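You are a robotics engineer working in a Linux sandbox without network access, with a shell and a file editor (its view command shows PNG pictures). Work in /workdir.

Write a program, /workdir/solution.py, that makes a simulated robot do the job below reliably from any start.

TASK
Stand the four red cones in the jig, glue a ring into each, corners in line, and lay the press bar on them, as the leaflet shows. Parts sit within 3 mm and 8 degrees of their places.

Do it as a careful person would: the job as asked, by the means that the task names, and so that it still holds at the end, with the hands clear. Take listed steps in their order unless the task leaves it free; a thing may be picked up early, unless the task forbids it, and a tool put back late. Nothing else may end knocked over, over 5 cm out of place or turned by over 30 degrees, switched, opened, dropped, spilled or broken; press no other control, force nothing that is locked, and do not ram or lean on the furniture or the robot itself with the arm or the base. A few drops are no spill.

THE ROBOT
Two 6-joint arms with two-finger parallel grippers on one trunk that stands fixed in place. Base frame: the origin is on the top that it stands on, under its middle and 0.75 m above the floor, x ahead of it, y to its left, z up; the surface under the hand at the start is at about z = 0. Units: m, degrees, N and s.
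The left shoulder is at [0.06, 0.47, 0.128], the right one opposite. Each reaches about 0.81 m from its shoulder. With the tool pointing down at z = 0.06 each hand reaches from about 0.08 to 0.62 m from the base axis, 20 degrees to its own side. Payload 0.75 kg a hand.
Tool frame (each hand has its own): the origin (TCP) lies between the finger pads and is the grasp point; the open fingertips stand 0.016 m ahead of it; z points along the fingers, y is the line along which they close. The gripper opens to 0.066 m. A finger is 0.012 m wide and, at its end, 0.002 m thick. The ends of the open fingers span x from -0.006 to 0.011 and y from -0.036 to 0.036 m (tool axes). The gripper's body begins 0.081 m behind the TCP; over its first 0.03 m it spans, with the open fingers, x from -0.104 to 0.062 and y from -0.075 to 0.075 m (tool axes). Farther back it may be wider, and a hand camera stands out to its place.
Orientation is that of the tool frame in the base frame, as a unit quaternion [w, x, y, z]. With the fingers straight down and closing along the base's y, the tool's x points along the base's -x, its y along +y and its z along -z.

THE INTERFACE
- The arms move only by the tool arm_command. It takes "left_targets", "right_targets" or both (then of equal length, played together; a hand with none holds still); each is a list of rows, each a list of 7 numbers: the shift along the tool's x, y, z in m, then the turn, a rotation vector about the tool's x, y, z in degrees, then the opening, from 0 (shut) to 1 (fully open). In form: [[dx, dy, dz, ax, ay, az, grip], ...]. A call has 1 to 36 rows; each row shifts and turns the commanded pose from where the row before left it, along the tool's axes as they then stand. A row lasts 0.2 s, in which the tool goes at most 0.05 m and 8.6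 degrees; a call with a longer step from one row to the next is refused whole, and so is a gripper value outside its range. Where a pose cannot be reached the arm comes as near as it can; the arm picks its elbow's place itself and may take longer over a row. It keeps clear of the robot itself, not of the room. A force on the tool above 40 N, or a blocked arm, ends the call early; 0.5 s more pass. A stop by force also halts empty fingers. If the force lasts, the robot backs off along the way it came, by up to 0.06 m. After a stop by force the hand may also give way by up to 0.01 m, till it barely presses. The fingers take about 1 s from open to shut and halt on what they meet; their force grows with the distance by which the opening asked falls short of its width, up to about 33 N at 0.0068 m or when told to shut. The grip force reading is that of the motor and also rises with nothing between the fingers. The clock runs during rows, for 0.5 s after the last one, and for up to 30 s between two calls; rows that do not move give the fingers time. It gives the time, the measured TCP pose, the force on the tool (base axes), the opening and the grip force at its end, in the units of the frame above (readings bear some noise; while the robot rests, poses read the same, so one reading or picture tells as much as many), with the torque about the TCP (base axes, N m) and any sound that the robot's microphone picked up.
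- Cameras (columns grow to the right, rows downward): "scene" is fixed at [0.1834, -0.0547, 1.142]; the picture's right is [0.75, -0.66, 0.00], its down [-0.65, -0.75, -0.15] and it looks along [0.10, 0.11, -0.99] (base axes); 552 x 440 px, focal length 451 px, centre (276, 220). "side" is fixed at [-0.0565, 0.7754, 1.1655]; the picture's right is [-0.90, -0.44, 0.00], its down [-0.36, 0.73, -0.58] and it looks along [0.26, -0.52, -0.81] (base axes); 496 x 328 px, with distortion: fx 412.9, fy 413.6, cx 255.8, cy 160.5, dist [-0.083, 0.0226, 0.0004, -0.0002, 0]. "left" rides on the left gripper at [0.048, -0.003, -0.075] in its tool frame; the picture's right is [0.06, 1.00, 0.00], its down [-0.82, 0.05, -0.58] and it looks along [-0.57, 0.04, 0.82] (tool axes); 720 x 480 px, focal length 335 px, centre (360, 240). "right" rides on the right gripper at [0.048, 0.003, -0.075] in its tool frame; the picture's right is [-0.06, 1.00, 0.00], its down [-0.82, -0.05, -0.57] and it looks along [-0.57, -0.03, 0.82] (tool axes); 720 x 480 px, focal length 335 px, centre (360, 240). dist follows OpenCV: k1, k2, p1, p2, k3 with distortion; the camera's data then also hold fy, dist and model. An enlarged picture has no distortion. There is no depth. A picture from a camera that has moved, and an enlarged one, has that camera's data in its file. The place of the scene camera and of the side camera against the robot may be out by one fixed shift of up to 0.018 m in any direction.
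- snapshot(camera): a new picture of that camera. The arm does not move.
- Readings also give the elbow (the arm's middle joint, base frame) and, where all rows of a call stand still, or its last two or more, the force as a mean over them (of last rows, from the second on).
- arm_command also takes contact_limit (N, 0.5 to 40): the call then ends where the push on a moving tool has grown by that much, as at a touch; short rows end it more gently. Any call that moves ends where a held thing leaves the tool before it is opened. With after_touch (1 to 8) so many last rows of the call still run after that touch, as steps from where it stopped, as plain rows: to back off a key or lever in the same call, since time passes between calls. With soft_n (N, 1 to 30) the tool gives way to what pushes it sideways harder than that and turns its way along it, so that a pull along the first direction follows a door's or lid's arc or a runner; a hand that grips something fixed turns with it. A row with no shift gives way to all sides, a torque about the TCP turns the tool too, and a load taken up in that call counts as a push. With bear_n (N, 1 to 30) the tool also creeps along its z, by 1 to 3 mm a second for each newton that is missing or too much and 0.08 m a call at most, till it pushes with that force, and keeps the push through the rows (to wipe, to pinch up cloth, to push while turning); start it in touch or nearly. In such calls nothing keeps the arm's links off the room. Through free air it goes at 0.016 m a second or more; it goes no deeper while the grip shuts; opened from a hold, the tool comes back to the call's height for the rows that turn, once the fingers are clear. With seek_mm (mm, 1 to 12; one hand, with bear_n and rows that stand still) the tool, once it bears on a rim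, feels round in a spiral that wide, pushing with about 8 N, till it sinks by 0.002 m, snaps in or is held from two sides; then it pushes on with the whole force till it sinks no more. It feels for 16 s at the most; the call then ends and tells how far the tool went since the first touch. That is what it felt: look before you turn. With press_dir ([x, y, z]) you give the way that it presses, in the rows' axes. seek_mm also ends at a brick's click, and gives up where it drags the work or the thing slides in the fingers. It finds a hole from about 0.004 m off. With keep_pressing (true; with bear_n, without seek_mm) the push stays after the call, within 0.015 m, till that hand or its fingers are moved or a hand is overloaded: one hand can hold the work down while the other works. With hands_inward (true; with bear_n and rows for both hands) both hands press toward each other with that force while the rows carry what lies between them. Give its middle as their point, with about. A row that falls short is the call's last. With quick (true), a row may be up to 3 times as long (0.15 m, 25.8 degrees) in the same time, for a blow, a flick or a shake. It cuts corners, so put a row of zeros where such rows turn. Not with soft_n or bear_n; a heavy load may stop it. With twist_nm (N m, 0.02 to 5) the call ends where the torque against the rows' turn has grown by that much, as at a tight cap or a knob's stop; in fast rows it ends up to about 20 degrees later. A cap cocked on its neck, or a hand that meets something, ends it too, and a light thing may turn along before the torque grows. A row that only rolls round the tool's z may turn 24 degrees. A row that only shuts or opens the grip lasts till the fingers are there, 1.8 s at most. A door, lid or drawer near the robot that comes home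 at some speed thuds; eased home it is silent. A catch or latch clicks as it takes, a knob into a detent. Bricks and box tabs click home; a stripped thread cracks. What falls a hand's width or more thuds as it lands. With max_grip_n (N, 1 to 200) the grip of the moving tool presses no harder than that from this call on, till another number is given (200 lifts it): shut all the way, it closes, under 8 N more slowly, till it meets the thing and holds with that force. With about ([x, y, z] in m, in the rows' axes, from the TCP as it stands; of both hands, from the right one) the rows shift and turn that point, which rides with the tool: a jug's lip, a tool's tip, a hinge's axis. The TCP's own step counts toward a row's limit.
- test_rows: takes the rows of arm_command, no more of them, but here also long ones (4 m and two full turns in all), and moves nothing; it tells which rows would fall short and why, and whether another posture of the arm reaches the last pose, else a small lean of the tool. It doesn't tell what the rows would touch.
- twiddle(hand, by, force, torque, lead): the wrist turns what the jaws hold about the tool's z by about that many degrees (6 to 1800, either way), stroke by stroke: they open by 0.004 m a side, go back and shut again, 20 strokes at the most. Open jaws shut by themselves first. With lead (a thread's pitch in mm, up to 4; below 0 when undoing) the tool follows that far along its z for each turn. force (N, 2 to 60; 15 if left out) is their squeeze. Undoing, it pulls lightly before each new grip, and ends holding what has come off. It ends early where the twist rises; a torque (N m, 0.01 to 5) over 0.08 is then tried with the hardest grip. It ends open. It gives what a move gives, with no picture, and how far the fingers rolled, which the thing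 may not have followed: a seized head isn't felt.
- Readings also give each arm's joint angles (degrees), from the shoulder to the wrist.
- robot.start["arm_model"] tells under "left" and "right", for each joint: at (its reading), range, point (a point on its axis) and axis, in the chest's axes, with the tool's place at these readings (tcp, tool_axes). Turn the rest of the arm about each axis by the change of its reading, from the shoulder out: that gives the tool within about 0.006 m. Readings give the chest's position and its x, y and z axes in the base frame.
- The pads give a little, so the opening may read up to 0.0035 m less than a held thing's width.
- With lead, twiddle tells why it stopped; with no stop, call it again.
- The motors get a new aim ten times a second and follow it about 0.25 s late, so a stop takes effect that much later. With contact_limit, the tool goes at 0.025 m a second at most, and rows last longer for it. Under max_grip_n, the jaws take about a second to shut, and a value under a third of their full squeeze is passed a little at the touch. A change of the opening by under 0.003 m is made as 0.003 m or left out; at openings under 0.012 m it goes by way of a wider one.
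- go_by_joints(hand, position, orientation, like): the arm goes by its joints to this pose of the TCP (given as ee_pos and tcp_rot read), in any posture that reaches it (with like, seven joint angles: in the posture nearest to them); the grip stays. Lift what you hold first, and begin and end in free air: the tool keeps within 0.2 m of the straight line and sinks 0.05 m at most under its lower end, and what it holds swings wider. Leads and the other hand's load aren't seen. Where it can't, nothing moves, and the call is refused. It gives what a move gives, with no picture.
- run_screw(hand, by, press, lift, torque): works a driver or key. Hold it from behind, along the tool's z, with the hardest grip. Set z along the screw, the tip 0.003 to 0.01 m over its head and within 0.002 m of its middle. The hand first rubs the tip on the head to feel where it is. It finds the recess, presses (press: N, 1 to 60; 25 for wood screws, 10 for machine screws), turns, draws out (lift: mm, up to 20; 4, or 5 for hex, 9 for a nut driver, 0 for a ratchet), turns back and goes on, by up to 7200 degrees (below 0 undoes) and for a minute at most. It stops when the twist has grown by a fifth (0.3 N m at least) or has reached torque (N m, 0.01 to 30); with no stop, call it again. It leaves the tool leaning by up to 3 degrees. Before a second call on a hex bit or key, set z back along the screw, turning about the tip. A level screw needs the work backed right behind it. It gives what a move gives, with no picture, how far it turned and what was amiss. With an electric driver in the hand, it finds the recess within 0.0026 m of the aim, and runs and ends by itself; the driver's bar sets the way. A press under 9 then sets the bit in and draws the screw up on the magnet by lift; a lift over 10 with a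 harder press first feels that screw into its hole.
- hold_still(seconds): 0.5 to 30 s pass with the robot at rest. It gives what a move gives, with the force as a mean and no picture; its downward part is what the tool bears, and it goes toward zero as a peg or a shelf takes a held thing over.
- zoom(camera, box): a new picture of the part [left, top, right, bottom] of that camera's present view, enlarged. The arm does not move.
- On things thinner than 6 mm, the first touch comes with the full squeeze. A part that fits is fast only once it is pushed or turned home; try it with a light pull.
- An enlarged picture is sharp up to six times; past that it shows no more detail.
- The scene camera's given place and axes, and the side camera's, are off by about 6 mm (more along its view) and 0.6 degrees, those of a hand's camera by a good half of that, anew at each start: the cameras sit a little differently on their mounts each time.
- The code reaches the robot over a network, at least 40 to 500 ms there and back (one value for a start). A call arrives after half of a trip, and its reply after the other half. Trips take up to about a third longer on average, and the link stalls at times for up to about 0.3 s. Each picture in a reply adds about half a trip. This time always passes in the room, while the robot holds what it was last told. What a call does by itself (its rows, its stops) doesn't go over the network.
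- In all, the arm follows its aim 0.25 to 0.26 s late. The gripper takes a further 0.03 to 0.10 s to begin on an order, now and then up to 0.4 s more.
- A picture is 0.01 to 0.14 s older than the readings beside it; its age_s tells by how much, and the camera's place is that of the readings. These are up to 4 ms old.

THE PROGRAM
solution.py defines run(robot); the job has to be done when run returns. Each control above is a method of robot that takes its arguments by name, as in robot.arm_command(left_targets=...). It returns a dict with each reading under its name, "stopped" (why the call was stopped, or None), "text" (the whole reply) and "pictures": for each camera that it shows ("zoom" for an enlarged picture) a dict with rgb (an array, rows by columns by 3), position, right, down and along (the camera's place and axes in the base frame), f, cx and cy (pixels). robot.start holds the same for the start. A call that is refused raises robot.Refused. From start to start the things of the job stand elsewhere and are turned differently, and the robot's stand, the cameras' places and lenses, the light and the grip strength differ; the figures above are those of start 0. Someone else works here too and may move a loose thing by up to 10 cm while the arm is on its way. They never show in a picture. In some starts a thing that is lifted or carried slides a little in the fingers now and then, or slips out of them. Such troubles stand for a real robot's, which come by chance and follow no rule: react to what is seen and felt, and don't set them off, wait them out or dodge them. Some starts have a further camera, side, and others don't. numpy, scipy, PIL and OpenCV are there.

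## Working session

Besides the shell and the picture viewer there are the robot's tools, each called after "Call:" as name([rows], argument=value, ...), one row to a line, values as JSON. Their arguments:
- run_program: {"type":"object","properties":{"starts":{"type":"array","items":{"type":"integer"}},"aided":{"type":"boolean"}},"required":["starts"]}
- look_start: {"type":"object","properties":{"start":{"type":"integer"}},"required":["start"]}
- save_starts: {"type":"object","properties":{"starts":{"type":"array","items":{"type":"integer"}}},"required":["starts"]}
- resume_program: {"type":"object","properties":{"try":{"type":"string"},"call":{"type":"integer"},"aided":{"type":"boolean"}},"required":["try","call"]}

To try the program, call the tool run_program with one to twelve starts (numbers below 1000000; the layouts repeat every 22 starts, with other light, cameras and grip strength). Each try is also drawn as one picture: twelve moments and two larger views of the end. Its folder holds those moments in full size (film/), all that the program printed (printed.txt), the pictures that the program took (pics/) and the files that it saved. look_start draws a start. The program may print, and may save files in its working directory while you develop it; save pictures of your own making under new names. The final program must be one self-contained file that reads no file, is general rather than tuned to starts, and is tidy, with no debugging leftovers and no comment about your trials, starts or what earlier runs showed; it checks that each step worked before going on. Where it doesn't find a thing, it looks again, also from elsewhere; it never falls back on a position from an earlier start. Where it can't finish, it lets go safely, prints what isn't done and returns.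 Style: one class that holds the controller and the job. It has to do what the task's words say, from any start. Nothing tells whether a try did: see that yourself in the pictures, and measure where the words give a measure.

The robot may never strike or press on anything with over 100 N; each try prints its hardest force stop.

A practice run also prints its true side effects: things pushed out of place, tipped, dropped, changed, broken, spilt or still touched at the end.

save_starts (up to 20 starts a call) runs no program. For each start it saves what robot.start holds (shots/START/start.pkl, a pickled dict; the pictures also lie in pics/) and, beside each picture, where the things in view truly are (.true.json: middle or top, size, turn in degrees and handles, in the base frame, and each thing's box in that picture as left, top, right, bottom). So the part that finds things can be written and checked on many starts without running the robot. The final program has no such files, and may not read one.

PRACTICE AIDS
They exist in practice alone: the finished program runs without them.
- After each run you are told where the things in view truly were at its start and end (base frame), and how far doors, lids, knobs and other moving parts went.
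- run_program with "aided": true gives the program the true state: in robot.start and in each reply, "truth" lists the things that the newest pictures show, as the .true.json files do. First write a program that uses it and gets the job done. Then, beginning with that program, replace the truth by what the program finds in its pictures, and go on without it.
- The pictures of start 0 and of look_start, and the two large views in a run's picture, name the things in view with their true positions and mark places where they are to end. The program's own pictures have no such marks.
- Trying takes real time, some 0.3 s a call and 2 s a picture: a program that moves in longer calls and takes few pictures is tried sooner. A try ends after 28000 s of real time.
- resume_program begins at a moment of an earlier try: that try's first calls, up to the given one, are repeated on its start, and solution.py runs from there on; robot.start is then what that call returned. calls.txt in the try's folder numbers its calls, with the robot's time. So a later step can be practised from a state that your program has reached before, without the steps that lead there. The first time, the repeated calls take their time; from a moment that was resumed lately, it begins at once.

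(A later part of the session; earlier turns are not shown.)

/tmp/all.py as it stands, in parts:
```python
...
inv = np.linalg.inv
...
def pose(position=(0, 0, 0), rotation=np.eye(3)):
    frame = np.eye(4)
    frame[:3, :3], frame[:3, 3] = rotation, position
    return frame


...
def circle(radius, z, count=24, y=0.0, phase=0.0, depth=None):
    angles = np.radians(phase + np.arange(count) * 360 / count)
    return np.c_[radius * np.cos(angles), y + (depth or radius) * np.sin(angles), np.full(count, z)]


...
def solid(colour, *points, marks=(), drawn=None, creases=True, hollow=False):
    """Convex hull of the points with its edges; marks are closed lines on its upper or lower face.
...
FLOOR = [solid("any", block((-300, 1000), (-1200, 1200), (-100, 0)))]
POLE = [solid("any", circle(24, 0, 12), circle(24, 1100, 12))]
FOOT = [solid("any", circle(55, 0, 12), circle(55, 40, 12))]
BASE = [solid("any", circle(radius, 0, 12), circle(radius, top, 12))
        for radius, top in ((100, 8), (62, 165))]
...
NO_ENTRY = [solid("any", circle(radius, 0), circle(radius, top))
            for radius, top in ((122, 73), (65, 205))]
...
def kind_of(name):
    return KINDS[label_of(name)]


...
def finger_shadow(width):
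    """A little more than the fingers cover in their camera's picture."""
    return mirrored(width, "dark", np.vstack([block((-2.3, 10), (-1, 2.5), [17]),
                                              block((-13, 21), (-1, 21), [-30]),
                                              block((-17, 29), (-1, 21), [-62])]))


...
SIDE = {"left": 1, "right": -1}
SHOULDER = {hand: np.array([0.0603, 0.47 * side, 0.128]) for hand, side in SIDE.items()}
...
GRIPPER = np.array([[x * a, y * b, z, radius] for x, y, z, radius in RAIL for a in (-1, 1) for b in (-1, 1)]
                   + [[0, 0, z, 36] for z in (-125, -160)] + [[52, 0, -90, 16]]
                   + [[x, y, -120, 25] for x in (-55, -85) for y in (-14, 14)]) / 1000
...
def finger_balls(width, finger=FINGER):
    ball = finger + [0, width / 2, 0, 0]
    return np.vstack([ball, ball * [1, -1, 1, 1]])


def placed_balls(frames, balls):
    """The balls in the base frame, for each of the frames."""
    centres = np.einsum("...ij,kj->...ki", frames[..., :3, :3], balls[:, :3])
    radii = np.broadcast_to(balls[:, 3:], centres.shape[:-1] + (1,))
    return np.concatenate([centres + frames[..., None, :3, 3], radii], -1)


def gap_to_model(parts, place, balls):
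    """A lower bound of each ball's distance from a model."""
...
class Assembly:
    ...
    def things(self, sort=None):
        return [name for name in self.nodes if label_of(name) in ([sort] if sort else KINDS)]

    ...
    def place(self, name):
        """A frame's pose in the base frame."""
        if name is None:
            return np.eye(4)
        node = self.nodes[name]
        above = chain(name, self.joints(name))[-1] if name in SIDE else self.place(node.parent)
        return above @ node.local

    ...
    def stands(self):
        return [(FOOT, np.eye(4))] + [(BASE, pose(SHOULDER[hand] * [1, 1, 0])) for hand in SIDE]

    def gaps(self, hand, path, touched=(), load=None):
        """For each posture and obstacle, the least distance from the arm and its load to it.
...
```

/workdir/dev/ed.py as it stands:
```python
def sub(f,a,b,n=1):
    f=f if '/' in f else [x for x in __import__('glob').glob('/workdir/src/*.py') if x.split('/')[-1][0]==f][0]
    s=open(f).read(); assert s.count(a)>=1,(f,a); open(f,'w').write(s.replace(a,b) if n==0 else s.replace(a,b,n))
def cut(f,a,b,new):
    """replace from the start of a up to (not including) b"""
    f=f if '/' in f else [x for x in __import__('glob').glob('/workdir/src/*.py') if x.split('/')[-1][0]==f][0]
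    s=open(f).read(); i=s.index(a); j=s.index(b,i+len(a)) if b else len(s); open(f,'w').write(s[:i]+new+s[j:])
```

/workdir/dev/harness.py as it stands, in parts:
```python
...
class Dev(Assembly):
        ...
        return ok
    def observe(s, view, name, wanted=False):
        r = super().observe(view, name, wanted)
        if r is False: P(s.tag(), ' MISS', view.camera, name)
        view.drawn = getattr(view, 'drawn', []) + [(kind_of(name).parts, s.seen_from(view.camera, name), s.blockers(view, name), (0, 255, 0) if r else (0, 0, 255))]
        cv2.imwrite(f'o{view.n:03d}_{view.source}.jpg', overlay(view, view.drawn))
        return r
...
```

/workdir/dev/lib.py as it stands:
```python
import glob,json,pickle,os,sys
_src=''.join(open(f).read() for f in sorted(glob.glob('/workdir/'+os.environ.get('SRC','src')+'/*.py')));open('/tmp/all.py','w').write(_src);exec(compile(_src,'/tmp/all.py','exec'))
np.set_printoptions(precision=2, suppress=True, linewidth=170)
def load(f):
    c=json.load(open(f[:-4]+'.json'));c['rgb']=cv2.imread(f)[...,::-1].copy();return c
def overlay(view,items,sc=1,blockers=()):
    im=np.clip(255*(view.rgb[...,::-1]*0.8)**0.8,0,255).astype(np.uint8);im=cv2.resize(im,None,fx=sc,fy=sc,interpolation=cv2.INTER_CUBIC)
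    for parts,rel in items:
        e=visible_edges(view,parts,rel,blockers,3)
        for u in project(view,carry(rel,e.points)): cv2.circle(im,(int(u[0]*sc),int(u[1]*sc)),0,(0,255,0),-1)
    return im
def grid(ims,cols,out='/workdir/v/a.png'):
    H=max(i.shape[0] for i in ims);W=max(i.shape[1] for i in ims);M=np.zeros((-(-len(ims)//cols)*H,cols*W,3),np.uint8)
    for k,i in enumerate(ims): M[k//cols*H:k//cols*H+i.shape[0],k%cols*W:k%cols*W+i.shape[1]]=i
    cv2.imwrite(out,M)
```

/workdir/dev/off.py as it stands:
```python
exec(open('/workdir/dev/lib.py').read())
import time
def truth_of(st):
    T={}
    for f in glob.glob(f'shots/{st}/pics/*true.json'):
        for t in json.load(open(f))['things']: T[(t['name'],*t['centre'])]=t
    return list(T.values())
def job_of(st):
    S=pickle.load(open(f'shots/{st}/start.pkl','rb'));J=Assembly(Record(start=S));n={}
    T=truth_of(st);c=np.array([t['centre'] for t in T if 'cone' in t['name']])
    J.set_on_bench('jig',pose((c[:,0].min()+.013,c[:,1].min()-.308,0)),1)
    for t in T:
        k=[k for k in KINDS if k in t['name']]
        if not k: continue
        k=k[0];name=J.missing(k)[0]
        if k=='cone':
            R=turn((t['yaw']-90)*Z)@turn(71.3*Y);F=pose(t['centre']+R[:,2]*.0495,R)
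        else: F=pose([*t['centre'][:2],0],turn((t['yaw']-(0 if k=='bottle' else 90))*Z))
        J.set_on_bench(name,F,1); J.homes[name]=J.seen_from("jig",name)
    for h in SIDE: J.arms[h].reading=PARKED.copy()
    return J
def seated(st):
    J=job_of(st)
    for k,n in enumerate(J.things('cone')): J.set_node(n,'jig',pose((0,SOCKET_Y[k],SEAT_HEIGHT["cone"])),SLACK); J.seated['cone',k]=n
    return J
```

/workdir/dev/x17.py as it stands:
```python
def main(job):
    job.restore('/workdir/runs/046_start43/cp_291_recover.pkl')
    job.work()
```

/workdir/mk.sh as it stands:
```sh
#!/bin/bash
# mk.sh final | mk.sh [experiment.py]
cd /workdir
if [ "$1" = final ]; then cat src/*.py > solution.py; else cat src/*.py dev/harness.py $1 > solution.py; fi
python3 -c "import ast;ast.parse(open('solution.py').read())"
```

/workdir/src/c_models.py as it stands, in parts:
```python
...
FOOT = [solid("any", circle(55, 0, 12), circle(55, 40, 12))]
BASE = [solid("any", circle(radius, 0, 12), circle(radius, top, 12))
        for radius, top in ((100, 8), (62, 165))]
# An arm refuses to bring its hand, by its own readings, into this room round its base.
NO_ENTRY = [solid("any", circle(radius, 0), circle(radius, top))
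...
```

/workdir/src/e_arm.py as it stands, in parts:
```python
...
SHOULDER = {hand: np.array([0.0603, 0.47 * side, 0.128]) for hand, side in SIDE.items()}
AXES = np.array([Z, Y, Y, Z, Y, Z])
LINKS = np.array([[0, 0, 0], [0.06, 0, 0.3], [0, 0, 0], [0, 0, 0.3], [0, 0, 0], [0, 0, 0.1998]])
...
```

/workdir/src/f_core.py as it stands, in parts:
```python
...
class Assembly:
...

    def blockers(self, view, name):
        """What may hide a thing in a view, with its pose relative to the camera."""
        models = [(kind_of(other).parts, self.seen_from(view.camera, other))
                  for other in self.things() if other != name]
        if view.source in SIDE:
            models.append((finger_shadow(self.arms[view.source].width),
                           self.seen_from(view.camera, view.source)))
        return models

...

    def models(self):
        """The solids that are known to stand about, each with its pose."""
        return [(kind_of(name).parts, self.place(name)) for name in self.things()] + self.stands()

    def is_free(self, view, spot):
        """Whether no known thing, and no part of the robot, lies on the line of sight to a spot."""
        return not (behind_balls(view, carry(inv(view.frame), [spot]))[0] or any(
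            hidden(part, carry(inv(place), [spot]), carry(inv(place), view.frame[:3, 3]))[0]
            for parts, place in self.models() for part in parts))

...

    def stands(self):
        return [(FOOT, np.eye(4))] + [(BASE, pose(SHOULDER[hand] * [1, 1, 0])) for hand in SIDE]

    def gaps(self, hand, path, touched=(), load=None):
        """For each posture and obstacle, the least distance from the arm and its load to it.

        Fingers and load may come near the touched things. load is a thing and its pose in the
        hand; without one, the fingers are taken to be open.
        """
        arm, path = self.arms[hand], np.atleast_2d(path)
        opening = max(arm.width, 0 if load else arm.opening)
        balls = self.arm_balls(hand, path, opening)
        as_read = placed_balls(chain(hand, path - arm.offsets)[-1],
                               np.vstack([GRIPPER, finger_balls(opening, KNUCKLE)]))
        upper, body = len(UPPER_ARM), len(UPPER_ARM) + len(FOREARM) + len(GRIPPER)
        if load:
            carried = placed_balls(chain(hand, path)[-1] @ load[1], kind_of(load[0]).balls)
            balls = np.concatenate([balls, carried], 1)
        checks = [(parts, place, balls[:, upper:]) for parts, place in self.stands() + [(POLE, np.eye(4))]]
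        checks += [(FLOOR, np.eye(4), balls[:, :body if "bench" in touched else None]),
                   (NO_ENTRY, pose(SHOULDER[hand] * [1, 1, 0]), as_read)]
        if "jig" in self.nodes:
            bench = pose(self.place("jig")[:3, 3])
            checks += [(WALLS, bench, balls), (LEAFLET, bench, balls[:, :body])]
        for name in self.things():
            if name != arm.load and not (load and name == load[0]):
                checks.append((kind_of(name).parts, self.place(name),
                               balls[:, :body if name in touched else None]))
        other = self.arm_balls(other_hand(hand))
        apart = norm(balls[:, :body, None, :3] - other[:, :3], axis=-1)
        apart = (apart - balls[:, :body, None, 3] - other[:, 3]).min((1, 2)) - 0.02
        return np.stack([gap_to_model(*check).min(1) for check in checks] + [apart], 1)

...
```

```bash
cd /workdir && ./lg 049_start43 200 | head -70
```

```text
[2 511s] fit scene jig sh 0.75 n 110 odd 0 d [0. 0. -0. -0. 0. 0.] local 
[2 511s] fit scene bar sh 0.92 n 107 odd 0 d [-0. -0. 0.1 0.2 -0.1 0.] local 
[2 511s] fit scene ring 2 sh 0.70 n 31 odd 1 d [0. 0. -0. -2.1 -0.3 0.] local 
[2 511s] MISS scene camera bottle
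[3 511s] fit scene bottle sh 0.78 n 63 odd 1 d [0. 0. -0.4 -2.5 -2.5 0.1] local 
[3 511s] == put_back ['ring', 0]
[3 511s] == pick ['ring']
[3 511s] !! TROUBLE neither hand has a way to take the ring 2
[3 511s] == recover []
[4 516s] CHECKPOINT 004_recover call 4
 offsets {'left': array([0.99, -0.38, -0.38, -3.55, -2.37, -0.17]), 'right': array([0.4 , -0.12, 0.23, -2.27, -2.71, 0.35])}
[5 516s] fit scene jig sh 0.75 n 110 odd 0 d [0. 0. 0. -0. 0. 0.] local 
[5 516s] fit scene bar sh 0.92 n 107 odd 0 d [-0. -0. -0. 0. 0. 0.] local 
[5 516s] fit scene ring 2 sh 0.66 n 29 odd 1 d [-0. 0. 0. -1.6 -0.5 0.] local 
[5 516s] fit scene bottle sh 0.62 n 25 odd 0 d [-0. 0. -0. 0.1 -0.1 -0.] local 
[5 516s] == put_back ['ring', 1]
[5 516s] == pick ['ring']
[6 520s] grip left 0.016 {} 0.0159 0.1
[7 523s] grip right 0.016 {} 0.0154 0.0
[7 523s] rest right ring 2 c97 [-0. 0. -0. 0. 0. 1.] cpu 0.0
[7 523s] rest right ring 2 c126 [-0. 0. -0. 0. 0. 1.] cpu 0.0
[7 523s] rest right ring 2 c0 [-0. 0. -0. 0. 0. 1.] cpu 0.0
[7 523s] grasp right ring 2 [153.42 -450.18 -0.05] head 180 slant 46 on thing 46 at 21 tips -15 cpu 0.5
[7 523s] route 54 gap 47 cpu 0.0
[8 527s] r q [3. 10. 123. 2. 93. 92.] dq [2.4 31. 41.8 2. -18.6 92.1] e [0.05 0.86 -0.74 0.11 0.3 -0.23] flip [1 1 1 1 -1 1] mm [2.8 0.7 -1.] w 15.4
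[9 527s] fit right ring 2 sh 0.62 n 48 odd 1 d [0.4 0.2 -0.4 0.1 1.7 1.1] local 
[10 530s] r q [3. 9. 132. 3. 85. 92.] dq [0.2 -0.7 8.8 0.4 -8.2 0.1] e [-0.14 -0.25 -0.07 -0.1 -0.01 0.08] flip [0 -1 0 0 0 0] mm [0.9 -0.7 0.7] w 15.4
[11 530s] MISS right camera ring 2
[12 532s] r q [3. 9. 124. 3. 93. 92.] dq [-0.2 0.1 -8.1 -0.2 8.3 0.1] e [0.16 -0. 0.51 0.22 -0.29 0.28] flip [-1 1 -1 -1 1 0] mm [-2.4 1.2 -1.4] w 15.4
[12 532s] FORGET ring 2
[14 532s] fit scene jig sh 0.75 n 110 odd 0 d [0. 0. -0. -0. 0. 0.] local 
[14 532s] fit scene bar sh 0.92 n 107 odd 0 d [-0. -0. 0. -0. -0. 0.] local 
[14 532s] fit scene bottle sh 0.62 n 25 odd 0 d [-0. 0. -0. 0.2 -0.1 -0.] local 
[14 532s] route 54 gap 54 cpu 0.0
[15 536s] r q [0. -22. 82. -0. 112. 0.] dq [-2.5 -30.7 -42.5 -2.6 18.8 -92.4] e [0.45 -0.2 0.31 -0.22 -0.01 0.33] flip [0 -1 0 0 0 -1] mm [-1.1 1.1 -0.7] w 15.4
[16 536s] fit scene jig sh 0.75 n 109 odd 0 d [0. 0. 0. -0. 0. 0.] local 
[16 536s] fit scene bar sh 0.91 n 106 odd 0 d [-0. -0. 0. 0. 0. 0.] local 
[16 536s] fit scene bottle sh 0.65 n 26 odd 0 d [-0. 0. 0. 0.2 -0.1 -0.] local 
[16 536s] == search ['ring']
[18 536s] LOOK [154. -452. 15.]
[18 536s] route 30 gap 60 cpu 0.0
[19 539s] r q [4. -20. 119. 2. 105. 4.] dq [3.7 1.8 37.9 2. -6.9 3.9] e [-0.11 0.51 -0.85 0.51 0.31 -0.45] flip [1 1 1 1 -1 1] mm [3. 1.6 2.2] w 15.4
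[20 539s] fit right jig sh 0.77 n 47 odd 1 d [0.1 0.2 0.1 -2.3 0.8 0.5] local 
[20 539s] TUMBLE ring [154. -452.] ['0.69/38/0.48/t178', '0.69/38/0.48/t178', '0.69/38/0.48/t177', '0.69/38/0.48/t177'] cpu 8.1
[20 539s] fit right ring 2 sh 0.69 n 38 odd 1 d [0.2 -0. 0.1 -2.1 0.9 -2.7] local 
[20 539s] fit scene ring 2 sh 0.71 n 47 odd 1 d [1.4 1.1 -0.1 -1. -0.5 -1.8] local 
[20 539s] FOUND ring 2 [152.44 -450.86 22.8] on jig [-139.77 -367.25 24.03] tilt 180 head -50 rest False
[20 539s] CHECKPOINT 020_search call 20
 offsets {'left': array([0.99, -0.39, -0.36, -3.54, -2.37, -0.16]), 'right': array([0.42, -0.13, 0.22, -2.3 , -2.73, 0.39])}
[20 539s] !! TROUBLE neither hand has a way to take the ring 2
[20 539s] == recover []
[21 550s] route 30 gap 60 cpu 0.0
[22 552s] r q [0. -22. 82. -0. 112. 0.] dq [-4.2 -2.2 -37.6 -2.3 6.7 -3.9] e [0.38 -0.45 0.5 -0.49 -0.06 0.27] flip [-1 -1 -1 -1 1 -1] mm [-2.2 -0.1 -0.6] w 15.4
[22 552s] CHECKPOINT 022_recover call 22
 offsets {'left': array([0.99, -0.39, -0.36, -3.54, -2.37, -0.16]), 'right': array([0.42, -0.13, 0.22, -2.3 , -2.73, 0.39])}
[23 552s] fit scene jig sh 0.75 n 110 odd 0 d [0. 0. 0. -0. 0. 0.] local 
[23 552s] fit scene bar sh 0.93 n 108 odd 0 d [-0. -0. 0. -0. -0. 0.] local 
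[23 552s] fit scene bottle sh 0.62 n 25 odd 0 d [-0. 0. -0. 0.2 -0. -0.] local 
[23 552s] fit scene ring 2 sh 0.71 n 20 odd 0 d [0.1 -0.1 -0. 0.1 -0. 0.] local 
[23 552s] == put_back ['ring', 2]
[23 552s] == pick ['ring']
[24 556s] grip left 0.066 {} 0.0659 0.1
[25 558s] grip right 0.066 {} 0.0656 0.1
[25 558s] !! TROUBLE neither hand has a way to take the ring 2
[25 558s] == recover []
[26 560s] CHECKPOINT 026_recover call 26
 offsets {'left': array([0.99, -0.39, -0.36, -3.54, -2.37, -0.16]), 'right': array([0.42, -0.13, 0.22, -2.3 , -2.73, 0.39])}
[27 560s] fit scene jig sh 0.77 n 112 odd 0 d [0. 0. 0. -0. 0. 0.] local 
[27 560s] fit scene bar sh 0.93 n 108 odd 0 d [-0. -0. -0. 0. -0. 0.] local 
[27 560s] fit scene bottle sh 0.60 n 24 odd 0 d [-0. 0. -0. 0.2 0. -0.] local 
```

```bash
cd /workdir && python3 - <<'EOF'
import cv2,numpy as np
d='runs/049_start43/'
import glob
fs=[d+'o009_right.jpg',d+'o011_right.jpg',d+'o020_right.jpg']+glob.glob(d+'o018*')
ims=[cv2.resize(cv2.imread(f),(720,480)) for f in fs]
while len(ims)<4: ims.append(0*ims[0])
cv2.imwrite('v/a.png',np.vstack([np.hstack(ims[:2]),np.hstack(ims[2:4])]))
EOF
cat src/d_vision.py
```

```text
# ---------------------------------------------------------------- pictures

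def camera_pose(picture):
    axes = np.array([picture["right"], picture["down"], picture["along"]]).T
    return pose(picture["position"], Rotation.from_matrix(axes).as_matrix())


def lens_of(picture):
    return dict(f=picture["f"], centre=np.array([picture["cx"], picture["cy"]]),
                size=np.array(picture["rgb"].shape[1::-1]))


def white_of(picture):
    """Colour of the bench in a picture, scaled to a mean of one."""
    view = Record(frame=camera_pose(picture), **lens_of(picture))
    rgb = cv2.blur(picture["rgb"].astype(np.float32), (5, 5))[::4, ::4]
    pixels = np.dstack(np.meshgrid(np.arange(rgb.shape[1]), np.arange(rgb.shape[0]))) * 4.0
    spots = on_plane(view, pixels.reshape(-1, 2), 0.0)
    bench = rgb.reshape(-1, 3)[(abs(spots[:, 0] - 0.28) < 0.24) & (abs(spots[:, 1]) < 0.56)]
    if len(bench) < 200:
        bench = rgb.reshape(-1, 3)
    bench = bench[bench.sum(1) >= np.percentile(bench.sum(1), 60)]
    white = np.median(bench / bench.mean(1, keepdims=True), axis=0)
    return white.astype(np.float32)


def make_view(picture, white, frame):
    """A picture scaled so that the bench is about (1, 1, 1), with its camera."""
    rgb = cv2.GaussianBlur(picture["rgb"].astype(np.float32), (0, 0), 0.9) / white
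    level = max(np.percentile(rgb[::4, ::4].mean(2), 80), 110.0)
    return Record(rgb=(rgb / level).astype(np.float32), frame=frame, maps={},
                  balls=np.zeros((0, 4)), **lens_of(picture))


def colour_score(colour, rgb):
    """How well pixels match a named colour, from 0 to 1."""
    logs = np.log(rgb + 0.027)
    red, blue, level = logs[..., 0] - logs[..., 1], logs[..., 2] - logs[..., 1], rgb.mean(-1)
    lit = ramp(level, 0.16, 0.28)
    if colour == "red":
        return ramp(red, 0.3, 0.55) * ramp(blue, -0.4, -0.25)
    if colour == "blue":
        return ramp(blue - red, 0.18, 0.33) * ramp(level, 0.08, 0.16)
    if colour == "brown":
        return ramp(red, 0.05, 0.13) * ramp(-blue, 0.05, 0.13) * ramp(-red, -0.55, -0.35) * lit
    if colour == "cream":
        return ramp(-blue, 0.08, 0.15) * ramp(-red, -0.15, -0.09) * ramp(blue, -0.6, -0.45) * lit
    if colour == "yellow":
        return ramp(-blue, 0.4, 0.65) * ramp(-red, -0.5, -0.35) * lit
    if colour == "steel":
        bluish = ramp(blue - red, 0.02, 0.07) * ramp(red - blue, -0.33, -0.22)
        return np.maximum(bluish * ramp(level, 0.25, 0.4), ramp(level, 1.12, 1.25))
    if colour == "slate":
        return ramp(-level, -0.8, -0.55) * ramp(-abs(blue - red), -0.35, -0.25)
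    if colour == "white":
        return ramp(-red, -0.3, -0.18) * ramp(blue, -0.3, -0.18) * ramp(level, 0.35, 0.5)
    if colour == "dark":
        return ramp(-rgb.max(-1), -0.55, -0.33)
    return np.ones_like(level)


def colour_map(view, colour):
    if colour not in view.maps:
        view.maps[colour] = colour_score(colour, view.rgb)
    return view.maps[colour]


def project(view, points):
    """Pixels of points given in the camera's frame."""
    return points[..., :2] / np.maximum(points[..., 2:], 1e-3) * view.f + view.centre


def pixel_of(view, points):
    return project(view, carry(inv(view.frame), points))


def on_plane(view, pixels, height):
    """Where the rays through the pixels meet a level plane."""
    pixels = np.atleast_2d(pixels)
    rays = np.c_[(pixels - view.centre) / view.f, np.ones(len(pixels))] @ view.frame[:3, :3].T
    origin = view.frame[:3, 3]
    return origin + rays * ((height - origin[2]) / np.minimum(rays[:, 2:], -1e-6))


def in_picture(view, pixels, border=3):
    return ((pixels > border) & (pixels < view.size - border)).all(-1)


def look_up(image, pixels):
    pixels = (pixels - 0.5).astype(np.float32)
    return cv2.remap(image, pixels[..., 0], pixels[..., 1], cv2.INTER_LINEAR,
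                     borderMode=cv2.BORDER_REPLICATE)


def hidden(part, points, eye):
    """Which points the part hides from the eye; all in the part's frame."""
    near = points @ part.planes[:, :3].T + part.planes[:, 3] + 2e-4
    far = part.planes[:, :3] @ eye + part.planes[:, 3] + 2e-4
    crossing = near / np.where(near == far, 1e-9, near - far)
    enter = np.where(near > 0, np.where(far < 0, crossing, 2), 0).max(1)
    leave = np.where((near <= 0) & (far > 0), crossing, 1)
    through_mouth = part.hollow & (enter == 0) & (part.planes[leave.argmin(1), 2] > 0.99)
    return (enter < leave.min(1)) & ~through_mouth


def behind_balls(view, points):
    """Which points, given in the camera's frame, the balls that stand for the arms hide."""
    distance = norm(points, axis=1, keepdims=True)
    ahead = points / distance @ view.balls[:, :3].T
    aside = (view.balls[:, :3] ** 2).sum(1) - ahead ** 2
    return ((aside < view.balls[:, 3] ** 2) & (ahead > 0) & (ahead < distance)).any(1)


def visible_edges(view, parts, relative, blockers=(), step=5.0):
    """Points along the edges that the camera sees of a model at a pose relative to it.

    blockers are pairs of another model and its pose relative to the camera.
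    """
    eye = inv(relative)[:3, 3]
    points, normals, outer, owner = [], [], [], []
    for index, part in enumerate(parts):
        facing = np.einsum("ejk,ek->ej", part.sides, eye - part.ends[:, 0]) > 0
        rim = facing[:, 0] != facing[:, 1]
        ends = carry(relative, part.ends)
        keep = (rim | (facing.all(1) & part.creased)) & (ends[..., 2].min(1) > 0.015)
        pixels = project(view, ends[keep])
        along = pixels[:, 1] - pixels[:, 0]
        length = norm(along, axis=1) + 1e-9
        across = along[:, ::-1] * [1, -1] / length[:, None]
        middle = part.corners.mean(0)
        inward = project(view, carry(relative, 0.98 * part.ends[keep, 0] + 0.02 * middle))
        across *= np.where((across * (inward - pixels[:, 0])).sum(1) > 0, -1, 1)[:, None]
        counts = np.clip(length / step, 1, 90).astype(int) * (length > 1)
        edge = np.repeat(np.arange(len(counts)), counts)
        share = (np.arange(len(edge)) - np.repeat(np.cumsum(counts) - counts, counts) + 0.5)
        share = (share / counts[edge])[:, None]
        points.append(part.ends[keep][edge, 0] * (1 - share) + part.ends[keep][edge, 1] * share)
        normals.append(across[edge])
        outer.append(rim[keep][edge])
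        owner.append(np.full(len(edge), index))
    points, normals, outer, owner = map(np.concatenate, (points, normals, outer, owner))
    seen = in_picture(view, project(view, carry(relative, points)))
    seen &= ~behind_balls(view, carry(relative, points))
    for index, part in enumerate(parts):
        seen[seen] = ~hidden(part, points[seen], eye) | (owner[seen] == index)
    for others, place in blockers:
        theirs = carry(inv(place) @ relative, points)
        for part in others:
            seen[seen] = ~hidden(part, theirs[seen], inv(place)[:3, 3])
    colours = np.array([part.colour for part in parts])[owner[seen]]
    return Record(points=points[seen], normals=normals[seen], outer=outer[seen], colours=colours)


def edge_evidence(view, edges, pixels, reach):
    """Strength of a fitting edge in the picture at offsets along each point's normal."""
    offsets = np.arange(-reach - 3, reach + 3.01, 0.5)
    lines = pixels[:, None] + offsets[:, None] * edges.normals[:, None]
    sideways = edges.normals[:, None, ::-1] * [1.5, -1.5]
    profile = sum(look_up(view.rgb, lines + k * sideways) for k in (-1, 0, 1)) / 3
    logs = np.log(profile + 0.15)
    change = logs[:, 7:-5] - logs[:, 5:-7]
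    grey = change.mean(2, keepdims=True)
    slope = np.sqrt(grey[..., 0] ** 2 + 6 * ((change - grey) ** 2).sum(2))
    match = np.ones(profile.shape[:2], np.float32)
    for colour in set(edges.colours):
        match[edges.colours == colour] = colour_score(colour, profile[edges.colours == colour])
    inside, outside = match[:, :-12], match[:, 12:]
    plain = (edges.colours == "any")[:, None]
    fitting = np.where(edges.outer[:, None], inside * (1 - 0.7 * outside),
                       0.7 * np.maximum(inside, outside))
    return offsets[6:-6], slope, np.where(plain, 0.5, fitting)


def match_edges(view, edges, pixels, reach):
    """The offset of the picture's edge from each point, and a weight for it."""
    offsets, slope, fitting = edge_evidence(view, edges, pixels, reach)
    strength = slope / (slope + 0.04) * (0.08 + 0.92 * fitting)
    peak = (slope[:, 1:-1] >= slope[:, 2:]) & (slope[:, 1:-1] > slope[:, :-2])
    score = peak * strength[:, 1:-1] * np.exp(-0.5 * (offsets[1:-1] / reach) ** 2)
    best, rows = score.argmax(1) + 1, np.arange(len(pixels))
    before, top, after = (slope[rows, best + k] for k in (-1, 0, 1))
    shift = np.clip(0.25 * (before - after) / np.minimum(before - 2 * top + after, -1e-6), -1, 1)
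    return offsets[best] + shift, strength[rows, best] * (score.max(1) > 0.03)


def best_shift(view, edges, pixels, reach):
    """The shift in the picture, within reach, that lays the model's outline on its colour."""
    stride = max(1.5, reach / 22)
    steps = np.arange(-reach, reach + 0.1, stride)
    shifts = np.dstack(np.meshgrid(steps, steps)).reshape(-1, 2)
    score = np.zeros(len(shifts))
    for colour in set(edges.colours) - {"any"}:
        pick = np.nonzero((edges.colours == colour) & edges.outer)[0]
        if len(pick):
            thin = 1 + len(pick) // 150
            pick = pick[::thin]
            image = cv2.GaussianBlur(colour_map(view, colour), (0, 0), stride)
            spots = pixels[pick] + shifts[:, None]
            gap = edges.normals[pick] * (1.5 + 1.5 * stride)
            score += thin * (look_up(image, spots - gap) - look_up(image, spots + gap)).sum(1)
    score *= 1 - 0.3 * (shifts ** 2).sum(1) / reach ** 2
    return shifts[score.argmax()], stride


def pixel_motion(view, relative, points):
    """Derivative of the points' pixels by a twist of the model."""
    base = project(view, carry(relative, points))
    moved = [project(view, carry(relative @ from_twist(0.01 * e), points)) for e in np.eye(6)]
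    return (np.stack(moved, 2) - base[..., None]) * 100


def fit_once(view, parts, guess, doubt, blockers, start, slack):
    """One run of the edge fit, from coarse to fine, begun at the pose start."""
    lost = Record(share=0.0, count=0, merit=0.0)
    edges = visible_edges(view, parts, start, blockers)
    if len(edges.points) < 12:
        return lost
    prior, relative = inv(doubt), start
    motion = pixel_motion(view, start, edges.points)
    sigma = np.sqrt(np.median(np.einsum("nik,kl,nil->n", motion, doubt, motion)))
    reach = float(np.clip(slack * sigma, 3, 110))
    if reach > 7:
        shift, stride = best_shift(view, edges, project(view, carry(start, edges.points)), reach)
        mean = motion.mean(0)
        gain = doubt @ mean.T @ inv(mean @ doubt @ mean.T + np.eye(2))
        relative = start @ from_twist(gain @ shift)
        reach = min(reach, 6 + 2 * stride + reach / 10)
    for _ in range(16):
        edges = visible_edges(view, parts, relative, blockers)
        if len(edges.points) < 12:
            return lost
        pixels = project(view, carry(relative, edges.points))
        offsets, weights = match_edges(view, edges, pixels, np.ceil(reach))
        slopes = np.einsum("ni,nik->nk", edges.normals, pixel_motion(view, relative, edges.points))
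        strayed, step = to_twist(inv(guess) @ relative), np.zeros(6)
        for scale in (1.0, 0.5, 0.3, 0.25):
            misses = offsets - slopes @ step
            trust = weights / (1 + (misses / max(scale * reach, 0.6)) ** 2) ** 2
            information = (slopes.T * trust) @ slopes * 0.5
            step = np.linalg.solve(information + prior,
                                   0.5 * slopes.T @ (trust * offsets) - prior @ strayed)
        relative = relative @ from_twist(step)
        moved = np.sqrt(np.mean((slopes @ step) ** 2))
        if reach <= 2 and moved < 0.15:
            break
        reach = max(2, reach * (0.75 if moved < reach / 5 else 0.9))
    found = (abs(offsets - slopes @ step) < 1.3) & (weights > 0.12)
    return Record(relative=relative, information=information, pull=prior @ (strayed + step),
                  share=float(found.mean()), count=int(found.sum()), merit=float(trust.mean()))


def fit_model(view, parts, guess, doubt, blockers=(), good=0.7, tries=6, slack=2.5):
    """Fits a model's edges to the view, from a guess of its pose relative to the camera.

    doubt is the guess's covariance, as a twist of the model. Gives the pose, what the picture
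    tells there (curvature and slope of the likelihood) and the share of the edges found.
    """
    best = fit_once(view, parts, guess, doubt, blockers, guess, slack)
    strays = np.random.default_rng(0).standard_normal((tries // 2, 6)) @ np.linalg.cholesky(doubt).T
    for stray in np.stack([strays, -strays], 1).reshape(-1, 6):
        if best.share >= good:
            break
        other = fit_once(view, parts, guess, doubt, blockers, guess @ from_twist(stray), slack)
        if other.merit * other.count > best.merit * best.count:
            best = other
    return best


def ranked(fits):
    """The fits that found enough edges to go by, best first."""
    return sorted((fit for fit in fits if fit.count >= 24), key=lambda fit: -fit.merit * fit.count)


def colour_spots(view, sort, known=()):
    """Places over the bench, best first, where a patch like that of a sort of thing lies.

    What the things at the known places cover is left out.
    """
    image, cell = colour_map(view, sort.colour).copy(), 0.004
    for place, part in itertools.product(known, sort.parts):
        corners = carry(inv(view.frame) @ place, part.corners)
        if corners[:, 2].min() > 0.02:
            cv2.fillConvexPoly(image, cv2.convexHull(project(view, corners).astype(np.int32)), 0)
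    xs, ys = np.meshgrid(np.arange(-0.05, 0.66, cell), np.arange(-0.7, 0.62, cell))
    plane = np.dstack([xs, ys, np.full(xs.shape, sort.height)])
    pixels = pixel_of(view, plane)
    plan = look_up(image, pixels) * in_picture(view, pixels, 0)
    near, far = (cv2.GaussianBlur(plan, (0, 0), k * sort.radius / cell) for k in (0.7, 1.6))
    patch = near - far
    peaks = (patch > 0.07) & (patch >= cv2.dilate(patch, np.ones((11, 11))))
    return plane[peaks][np.argsort(-patch[peaks])]
```

View /workdir/v/a.png

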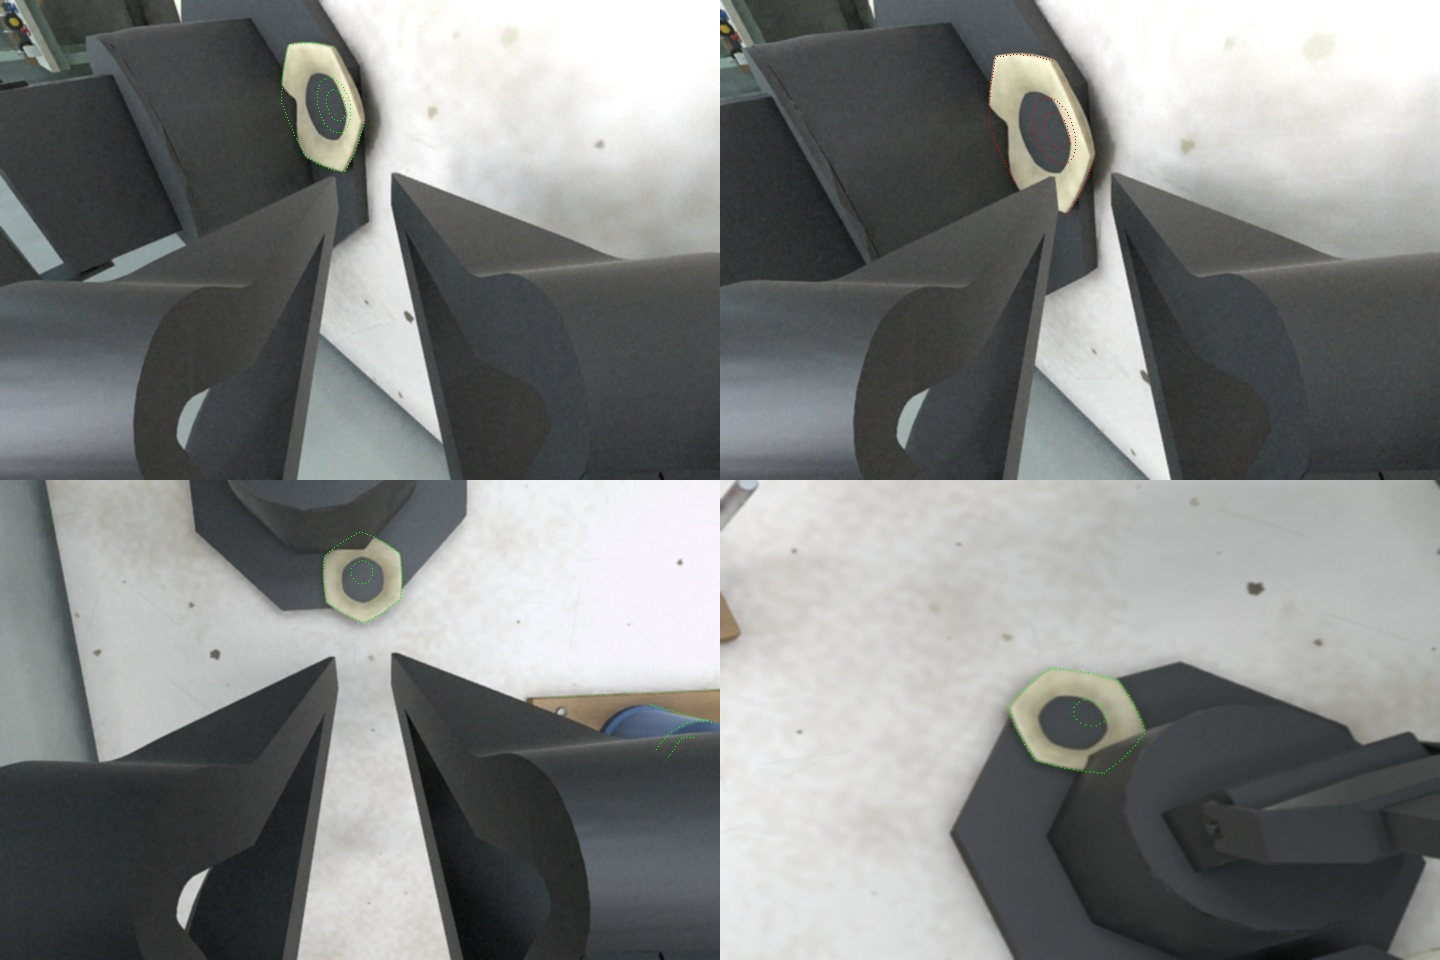

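```bash
cd /workdir && cat > /tmp/e2.py <<'EOF'
exec(open('/workdir/dev/ed.py').read())
cut('c','''BASE = [solid(''','''# An arm refuses''','''PLATE, BASE = ([solid("any", circle(radius, 0, 8, phase=22.5), circle(radius, top, 8, phase=22.5))]
               for radius, top in ((116, 8), (65, 165)))
''')
sub('e','''AXES = np''','''FOOTING = {hand: pose(shoulder * [1, 1, 0]) for hand, shoulder in SHOULDER.items()}
STANDS = [(FOOT, pose())] + [(BASE, footing) for footing in FOOTING.values()]
AXES = np''')
cut('f','''    def stands(self):''','''    def gaps(self''','')
sub('f','''self.stands() + [(POLE, np.eye(4))]]''','''STANDS + [(POLE, pose())]]''')
sub('f','''(FLOOR, np.eye(4), balls''','''(FLOOR, pose(), balls''')
sub('f','''(NO_ENTRY, pose(SHOULDER[hand] * [1, 1, 0]), as_read)''','''(NO_ENTRY, FOOTING[hand], as_read)''')
cut('f','''    def models(self):''','''    def is_free''','')
cut('f','''    def blockers(self''','''    def observe(''','''    def models(self, besides=None):
        """The solids that are known to stand about, each with its pose."""
        return [(kind_of(name).parts, self.place(name)) for name in self.things() if name != besides] + STANDS

    def blockers(self, view, name):
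        """What may hide a thing in a view, with its pose relative to the camera."""
        models = self.models(name) + [(PLATE, footing) for footing in FOOTING.values()]
        if view.source in SIDE:
            models.append((finger_shadow(self.arms[view.source].width), self.place(view.source)))
        back = inv(self.place(view.camera))
        return [(parts, back @ place) for parts, place in models]

''')
EOF
python3 /tmp/e2.py; grep -n "stands()" src/*.py dev/harness.py dev/dry.py; ./mk.sh dev/x17.py
```

```text
(no output)
```

Call:
resume_program(try="046_start43", call=291)

```text
start 43: the program ran to its end; ended at 872 s after 230 calls; force stops 0; side effects: none; picture: runs/050_start43/film.png
truly, at the start (base frame, m): red cone middle [0.27, 0.234, 0.018], turned 95.0 degrees; cream ring middle [0.193, -0.238, 0.008], turned -85.0 degrees; red cone middle [0.27, 0.346, 0.018], turned 86.0 degrees; cream ring middle [0.298, -0.4, 0.008], turned -38.0 degrees; red cone middle [0.4, 0.236, 0.018], turned 84.0 degrees; cream ring middle [0.169, 0.006, 0.008], turned -128.0 degrees; red cone middle [0.4, 0.344, 0.018], turned 93.0 degrees; cream ring middle [0.198, -0.402, 0.008], turned 180.0 degrees; press bar middle [0.403, -0.068, 0.024], turned -91.0 degrees; gel glue bottle middle [0.483, -0.335, 0.054], turned -94.0 degrees; brown roof middle [0.323, 0.706, 0.05], turned -60.0 degrees
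truly, at the end (base frame, m): red cone middle [0.283, 0.07, 0.067], turned 90.0 degrees; cream ring middle [0.283, -0.129, 0.109], turned 152.0 degrees; red cone middle [0.283, -0.03, 0.067], turned -30.0 degrees; cream ring middle [0.283, 0.07, 0.109], turned -30.0 degrees; red cone middle [0.283, -0.13, 0.067], turned -30.0 degrees; cream ring middle [0.283, -0.03, 0.109], turned 150.0 degrees; red cone middle [0.283, -0.23, 0.067], turned 30.0 degrees; cream ring middle [0.145, -0.447, 0.008], turned 180.0 degrees; press bar middle [0.403, -0.068, 0.024], turned -91.0 degrees; brown roof middle [0.323, 0.706, 0.05], turned -60.0 degrees; gel glue bottle middle [0.485, -0.336, 0.054], turned -98.0 degrees; grey battlement middle [0.228, 0.725, 0.029], turned -90.0 degrees
Trouble: neither hand has a way to take the ring 2
Trouble: the right arm was stopped: out of reach
Trouble: neither hand has a way to take the ring 2
Trouble: the right arm was stopped: out of reach
Trouble: neither hand has a way to take the ring 2
Trouble: neither hand has a way to take the ring 2
Trouble: neither hand has a way to take the ring 2
Trouble: the right arm was stopped: out of reach
Trouble: neither hand has a way to take the ring 2
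Trouble: neither hand has a way to take the ring 2
Trouble: neither hand has a way to take the ring 2
Trouble: the right arm was stopped: out of reach
Trouble: neither hand has a way to take the ring 2
Trouble: neither hand has a way to take the ring 2
Trouble: neither hand has a way to take the ring 2
Trouble: the right arm was stopped: out of reach
Trouble: neither hand has a way to take the ring 2
Trouble: neither hand has a way to take the ring 2
Trouble: neither hand has a way to take the ring 2
Trouble: the fingers missed the ring 2
Trouble: neither hand has a way to take the ring 2
Trouble: neither hand has a way to take the ring 2
Trouble: neither hand has a way to take the ring 2
Trouble: the right arm was stopped: out of reach
Trouble: neither hand has a way to take the ring 2
Trouble: neither hand has a way to take the ring 2
Trouble: neither hand has a way to take the ring 2
Trouble: the right arm was stopped: out of reach
Trouble: neither hand has a way to take the ring 2
Trouble: neither hand has a way to take the ring 2
Trouble: neither hand has a way to take the ring 2
Trouble: the right arm was stopped: out of reach
Trouble: neither hand has a way to take the ring 2
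Trouble: neither hand has a way to take the ring 2
Trouble: neither hand has a way to take the ring 2
Trouble: the right arm was stopped: out of reach
Not done: glue a ring into cone 1
Not done: lay the press bar on the rings
Not done: put the ring 2 back
```

```bash
cd /workdir && ./lg 050_start43 260 | grep -v "scene\|CHECK\|offsets\|route" | sed -n 5,50p; grep -n "TEXT" runs/050_start43/log.txt | head -3 | cut -c1-700; ./lg 050_start43 200 | grep -B14 "fingers missed"
```

```text
[7 516s] == put_back ['ring', 1]
[7 516s] == pick ['ring']
[8 520s] grip left 0.016 {} 0.0159 0.1
[9 523s] grip right 0.016 {} 0.0154 0.0
[9 523s] rest right ring 2 c97 [-0. 0. -0. 0. 0. 1.] cpu 0.0
[9 523s] rest right ring 2 c130 [-0. 0. -0. 0. 0. 1.] cpu 0.0
[9 523s] rest right ring 2 c0 [-0. 0. -0. 0. 0. 1.] cpu 0.0
[9 523s] grasp right ring 2 [152.52 -451.45 -0.05] head 179 slant 46 on thing 46 at 21 tips -15 cpu 0.5
[10 527s] r q [2. 10. 124. 2. 93. 92.] dq [2.1 30.9 42. 1.7 -18.8 92.] e [0.18 0.9 -0.71 -0.01 -0.02 -0.02] flip [1 1 1 1 -1 1] mm [3.4 0.6 -2.] w 15.4
[11 527s] fit right ring 2 sh 0.83 n 38 odd 2 d [0.5 0.2 -0.2 1.2 2.5 0.7] local 
[12 529s] r q [2. 9. 132. 3. 86. 92.] dq [0.3 -0.6 8.7 0.7 -7.9 -0.1] e [-0.14 -0.39 -0.15 -0.05 0.42 0.3] flip [0 -1 0 0 0 -1] mm [0.5 -0.5 2.2] w 15.4
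[13 529s] fit right ring 2 sh 0.78 n 38 odd 1 d [0. 0.1 -0.1 0.3 0.7 0.] local 
[14 532s] !! TROUBLE the right arm was stopped: out of reach
[14 532s] == recover []
[16 538s] r q [0. -22. 84. 1. 111. -0.] dq [-3.1 -31.8 -54.5 -2.9 31.9 -92.1] e [0.06 0.01 1.69 0.68 -0.56 -0.27] flip [0 0 0 0 0 0] mm [0.4 2.4 -8.3] w 15.4
[19 538s] == put_back ['ring', 2]
[19 538s] == pick ['ring']
[20 542s] grip left 0.066 {} 0.0659 0.1
[21 544s] grip right 0.066 {} 0.0656 0.1
[21 544s] !! TROUBLE neither hand has a way to take the ring 2
[21 544s] == recover []
[24 546s] == put_back ['ring', 3]
[24 546s] == pick ['ring']
[25 550s] grip left 0.016 {} 0.0159 0.0
[26 553s] grip right 0.016 {} 0.0162 0.1
[26 553s] rest right ring 2 c99 [-0. 0. -0. 0. 0. 1.] cpu 0.0
[26 553s] rest right ring 2 c120 [-0. 0. -0. 0. 0. 1.] cpu 0.0
[26 553s] rest right ring 2 c74 [-0. 0. -0. 0. 0. 1.] cpu 0.0
[26 553s] rest right ring 2 c219 [-0. 0. -15. 0. 0. 1.] cpu 0.1
[26 553s] rest right ring 2 c53 [-0. 0. -0. 0. 0. 1.] cpu 0.0
[26 553s] grasp right ring 2 [152.52 -451.08 0.08] head -151 slant 46 on thing 46 at 21 tips -15 cpu 0.6
[27 557s] r q [24. 9. 125. -4. 93. 86.] dq [23.3 30.5 41.6 -4.2 -18.5 85.9] e [0.23 0.55 0.37 0.15 -0.5 0.03] flip [1 1 1 0 -1 1] mm [-1.9 0.5 -3.5] w 16.2
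[28 557s] fit right ring 2 sh 0.80 n 41 odd 1 d [-0. 0.2 0.2 0.4 1.8 0.1] local 
[29 558s] r q [23. 9. 132. -4. 85. 86.] dq [-0.4 -0.2 7.6 -0.5 -7.7 0.4] e [-0.39 0.15 -0.41 0.02 -0.01 -0.18] flip [-1 -1 0 0 0 0] mm [2.5 0. -0.1] w 16.2
[30 558s] fit right ring 2 sh 0.80 n 44 odd 1 d [-0.1 0.2 0.2 0.1 0.6 -0.2] local 
[31 560s] !! TROUBLE the right arm was stopped: out of reach
[31 560s] == recover []
[33 565s] r q [2. -23. 83. -1. 113. 1.] dq [-23.3 -31.5 -52.2 4.6 29.3 -86.1] e [1.55 -0.67 0.55 -0.6 0.5 1.28] flip [0 0 0 0 0 0] mm [-5.2 4.2 -0.3] w 16.2
[36 566s] == glue_ring [0]
[36 566s] !! TROUBLE neither hand has a way to take the ring 2
[36 566s] == recover []
[39 569s] == put_back ['ring', 4]
[39 569s] == pick ['ring']
[40 573s] grip left 0.066 {} 0.0659 0.0
[41 574s] grip right 0.066 {} 0.0659 0.0
[41 574s] !! TROUBLE neither hand has a way to take the ring 2
19:   TEXT ["left joints allow a turn about the tool's z of: [170.0, -170.0]"]
21:   TEXT ["right joints allow a turn about the tool's z of: [170.0, -170.0]"]
28:   TEXT ["right joints allow a turn about the tool's z of: [80.0, -260.0]"]
[120 690s] rest right ring 2 c75 [-0. 0. -0. 0. 0. 1.] cpu 0.0
[120 690s] rest right ring 2 c54 [-0. 0. -0. 0. 0. 1.] cpu 0.1
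[120 690s] rest right ring 2 c219 [-0. 0. -15. 0. 0. 1.] cpu 0.1
[120 690s] rest right ring 2 c203 [-0. 0. 15. 0. 0. 1.] cpu 0.1
[120 690s] grasp right ring 2 [152.67 -450.59 0.11] head 179 slant 53 on thing 53 at 20 tips -18 cpu 0.9
[120 690s] route 54 gap 46 cpu 0.0
[121 695s] r q [1. 17. 120. 2. 97. 92.] dq [1.6 39. 37.8 2.6 -14.9 92.1] e [-0.42 0.92 -0.06 0.05 -0.39 0.11] flip [0 1 1 1 -1 1] mm [0.2 -1.2 -4.1] w 15.7
[122 695s] fit right ring 2 sh 0.79 n 33 odd 1 d [0.3 -0. 0.1 1.3 1. -0.2] local 
[123 697s] r q [2. 16. 128. 3. 89. 92.] dq [0.9 -1.2 8.4 0.4 -7.5 -0.4] e [-0.31 0.1 -0.03 -0.16 -0.02 -0.05] flip [0 -1 0 0 0 -1] mm [0.1 -1.4 -0.3] w 15.7
[124 697s] fit right ring 2 sh 0.73 n 32 odd 0 d [0.1 0.1 -0.1 0.2 0.2 0.3] local 
[125 700s] r q [3. 17. 134. 3. 83. 92.] dq [0.6 0.4 5.8 0.4 -6.2 -0.1] e [0.16 0.29 -0.2 0.02 0.1 0.11] flip [0 1 0 0 0 0] mm [0.5 0.5 -0.4] w 15.7
[126 700s] fit right ring 2 sh 0.75 n 33 odd 1 d [0. 0. -0. -0.1 0.7 0.2] local 
[127 702s] grip right 0 {'max_grip_n': 12} 0.01 14.9
[127 702s] FORGET ring 2
[127 702s] !! TROUBLE the fingers missed the ring 2
```

```bash
cd /workdir && cat > /tmp/p6.py <<'EOF'
exec(open('/workdir/dev/lib.py').read())
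o=pickle.load(open('runs/048_start0/probe.pkl','rb'))
M=np.array([x[:6] for x in o]); Q=[0,5,25,50,75,95,100]
for kn in ([0,0,-42,22],[0,0,-30,18],[0,0,-35,20],[0,5,-35,18],[0,5,-30,15],[4,5,-35,18],[0,8,-42,20]):
    K=np.array([kn])/1000
    g=np.array([gap_to_model(NO_ENTRY,FOOTING['right'],placed_balls(x[6],np.vstack([GRIPPER,finger_balls(x[0]*.066,K)]))).min() for x in o])*1e3
    low=M[:,5]<.02
    print(kn,'low',np.percentile(g[low],Q).round(),'narrow slanted',np.percentile(g[low&(M[:,0]<.5)&(M[:,3]>35)],Q).round(),'wide',np.percentile(g[low&(M[:,0]>.5)&(M[:,3]<35)],Q).round(),'high',np.percentile(g[~low],Q).round())
EOF
OMP_NUM_THREADS=1 python3 /tmp/p6.py
```

```text
[0, 0, -42, 22] low [-35. -14.  -7.  -2.   5.  15.  24.] narrow slanted [-15. -11.  -6.   0.   5.   8.  12.] wide [-35. -25. -10.  -6.  -3.   3.  15.] high [-47. -30.  -4.   8.  16.  27.  35.]
[0, 0, -30, 18] low [-35. -16.  -9.  -3.   1.  10.  18.] narrow slanted [-17. -14.  -9.  -4.  -0.   3.   5.] wide [-35. -25. -10.  -5.  -0.   5.  15.] high [-47. -30.  -5.   5.  12.  22.  31.]
[0, 0, -35, 20] low [-35. -15.  -8.  -3.   2.  12.  20.] narrow slanted [-16. -13.  -8.  -2.   1.   5.   8.] wide [-35. -25. -10.  -6.  -2.   3.  15.] high [-47. -30.  -5.   6.  14.  24.  33.]
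[0, 5, -35, 18] low [-35. -15.  -8.  -4.   2.  13.  20.] narrow slanted [-16. -14.  -8.  -2.   2.   5.   8.] wide [-35. -25. -11.  -7.  -3.   3.  15.] high [-47. -30.  -4.   6.  15.  25.  32.]
[0, 5, -30, 15] low [-35. -14.  -8.  -2.   2.  11.  19.] narrow slanted [-16. -13.  -8.  -2.   1.   4.   6.] wide [-35. -25.  -9.  -5.  -1.   5.  15.] high [-47. -30.  -4.   6.  15.  25.  31.]
[4, 5, -35, 18] low [-35. -15.  -9.  -4.   2.  13.  20.] narrow slanted [-16. -14.  -8.  -3.   1.   6.   8.] wide [-35. -25. -11.  -8.  -4.   6.  15.] high [-47. -30.  -5.   7.  16.  25.  32.]
[0, 8, -42, 20] low [-35. -16.  -9.  -4.   3.  15.  23.] narrow slanted [-16. -14.  -7.  -0.   4.   8.  11.] wide [-35. -25. -13.  -9.  -4.  -0.  12.] high [-47. -30.  -4.   8.  18.  28.  38.]
```

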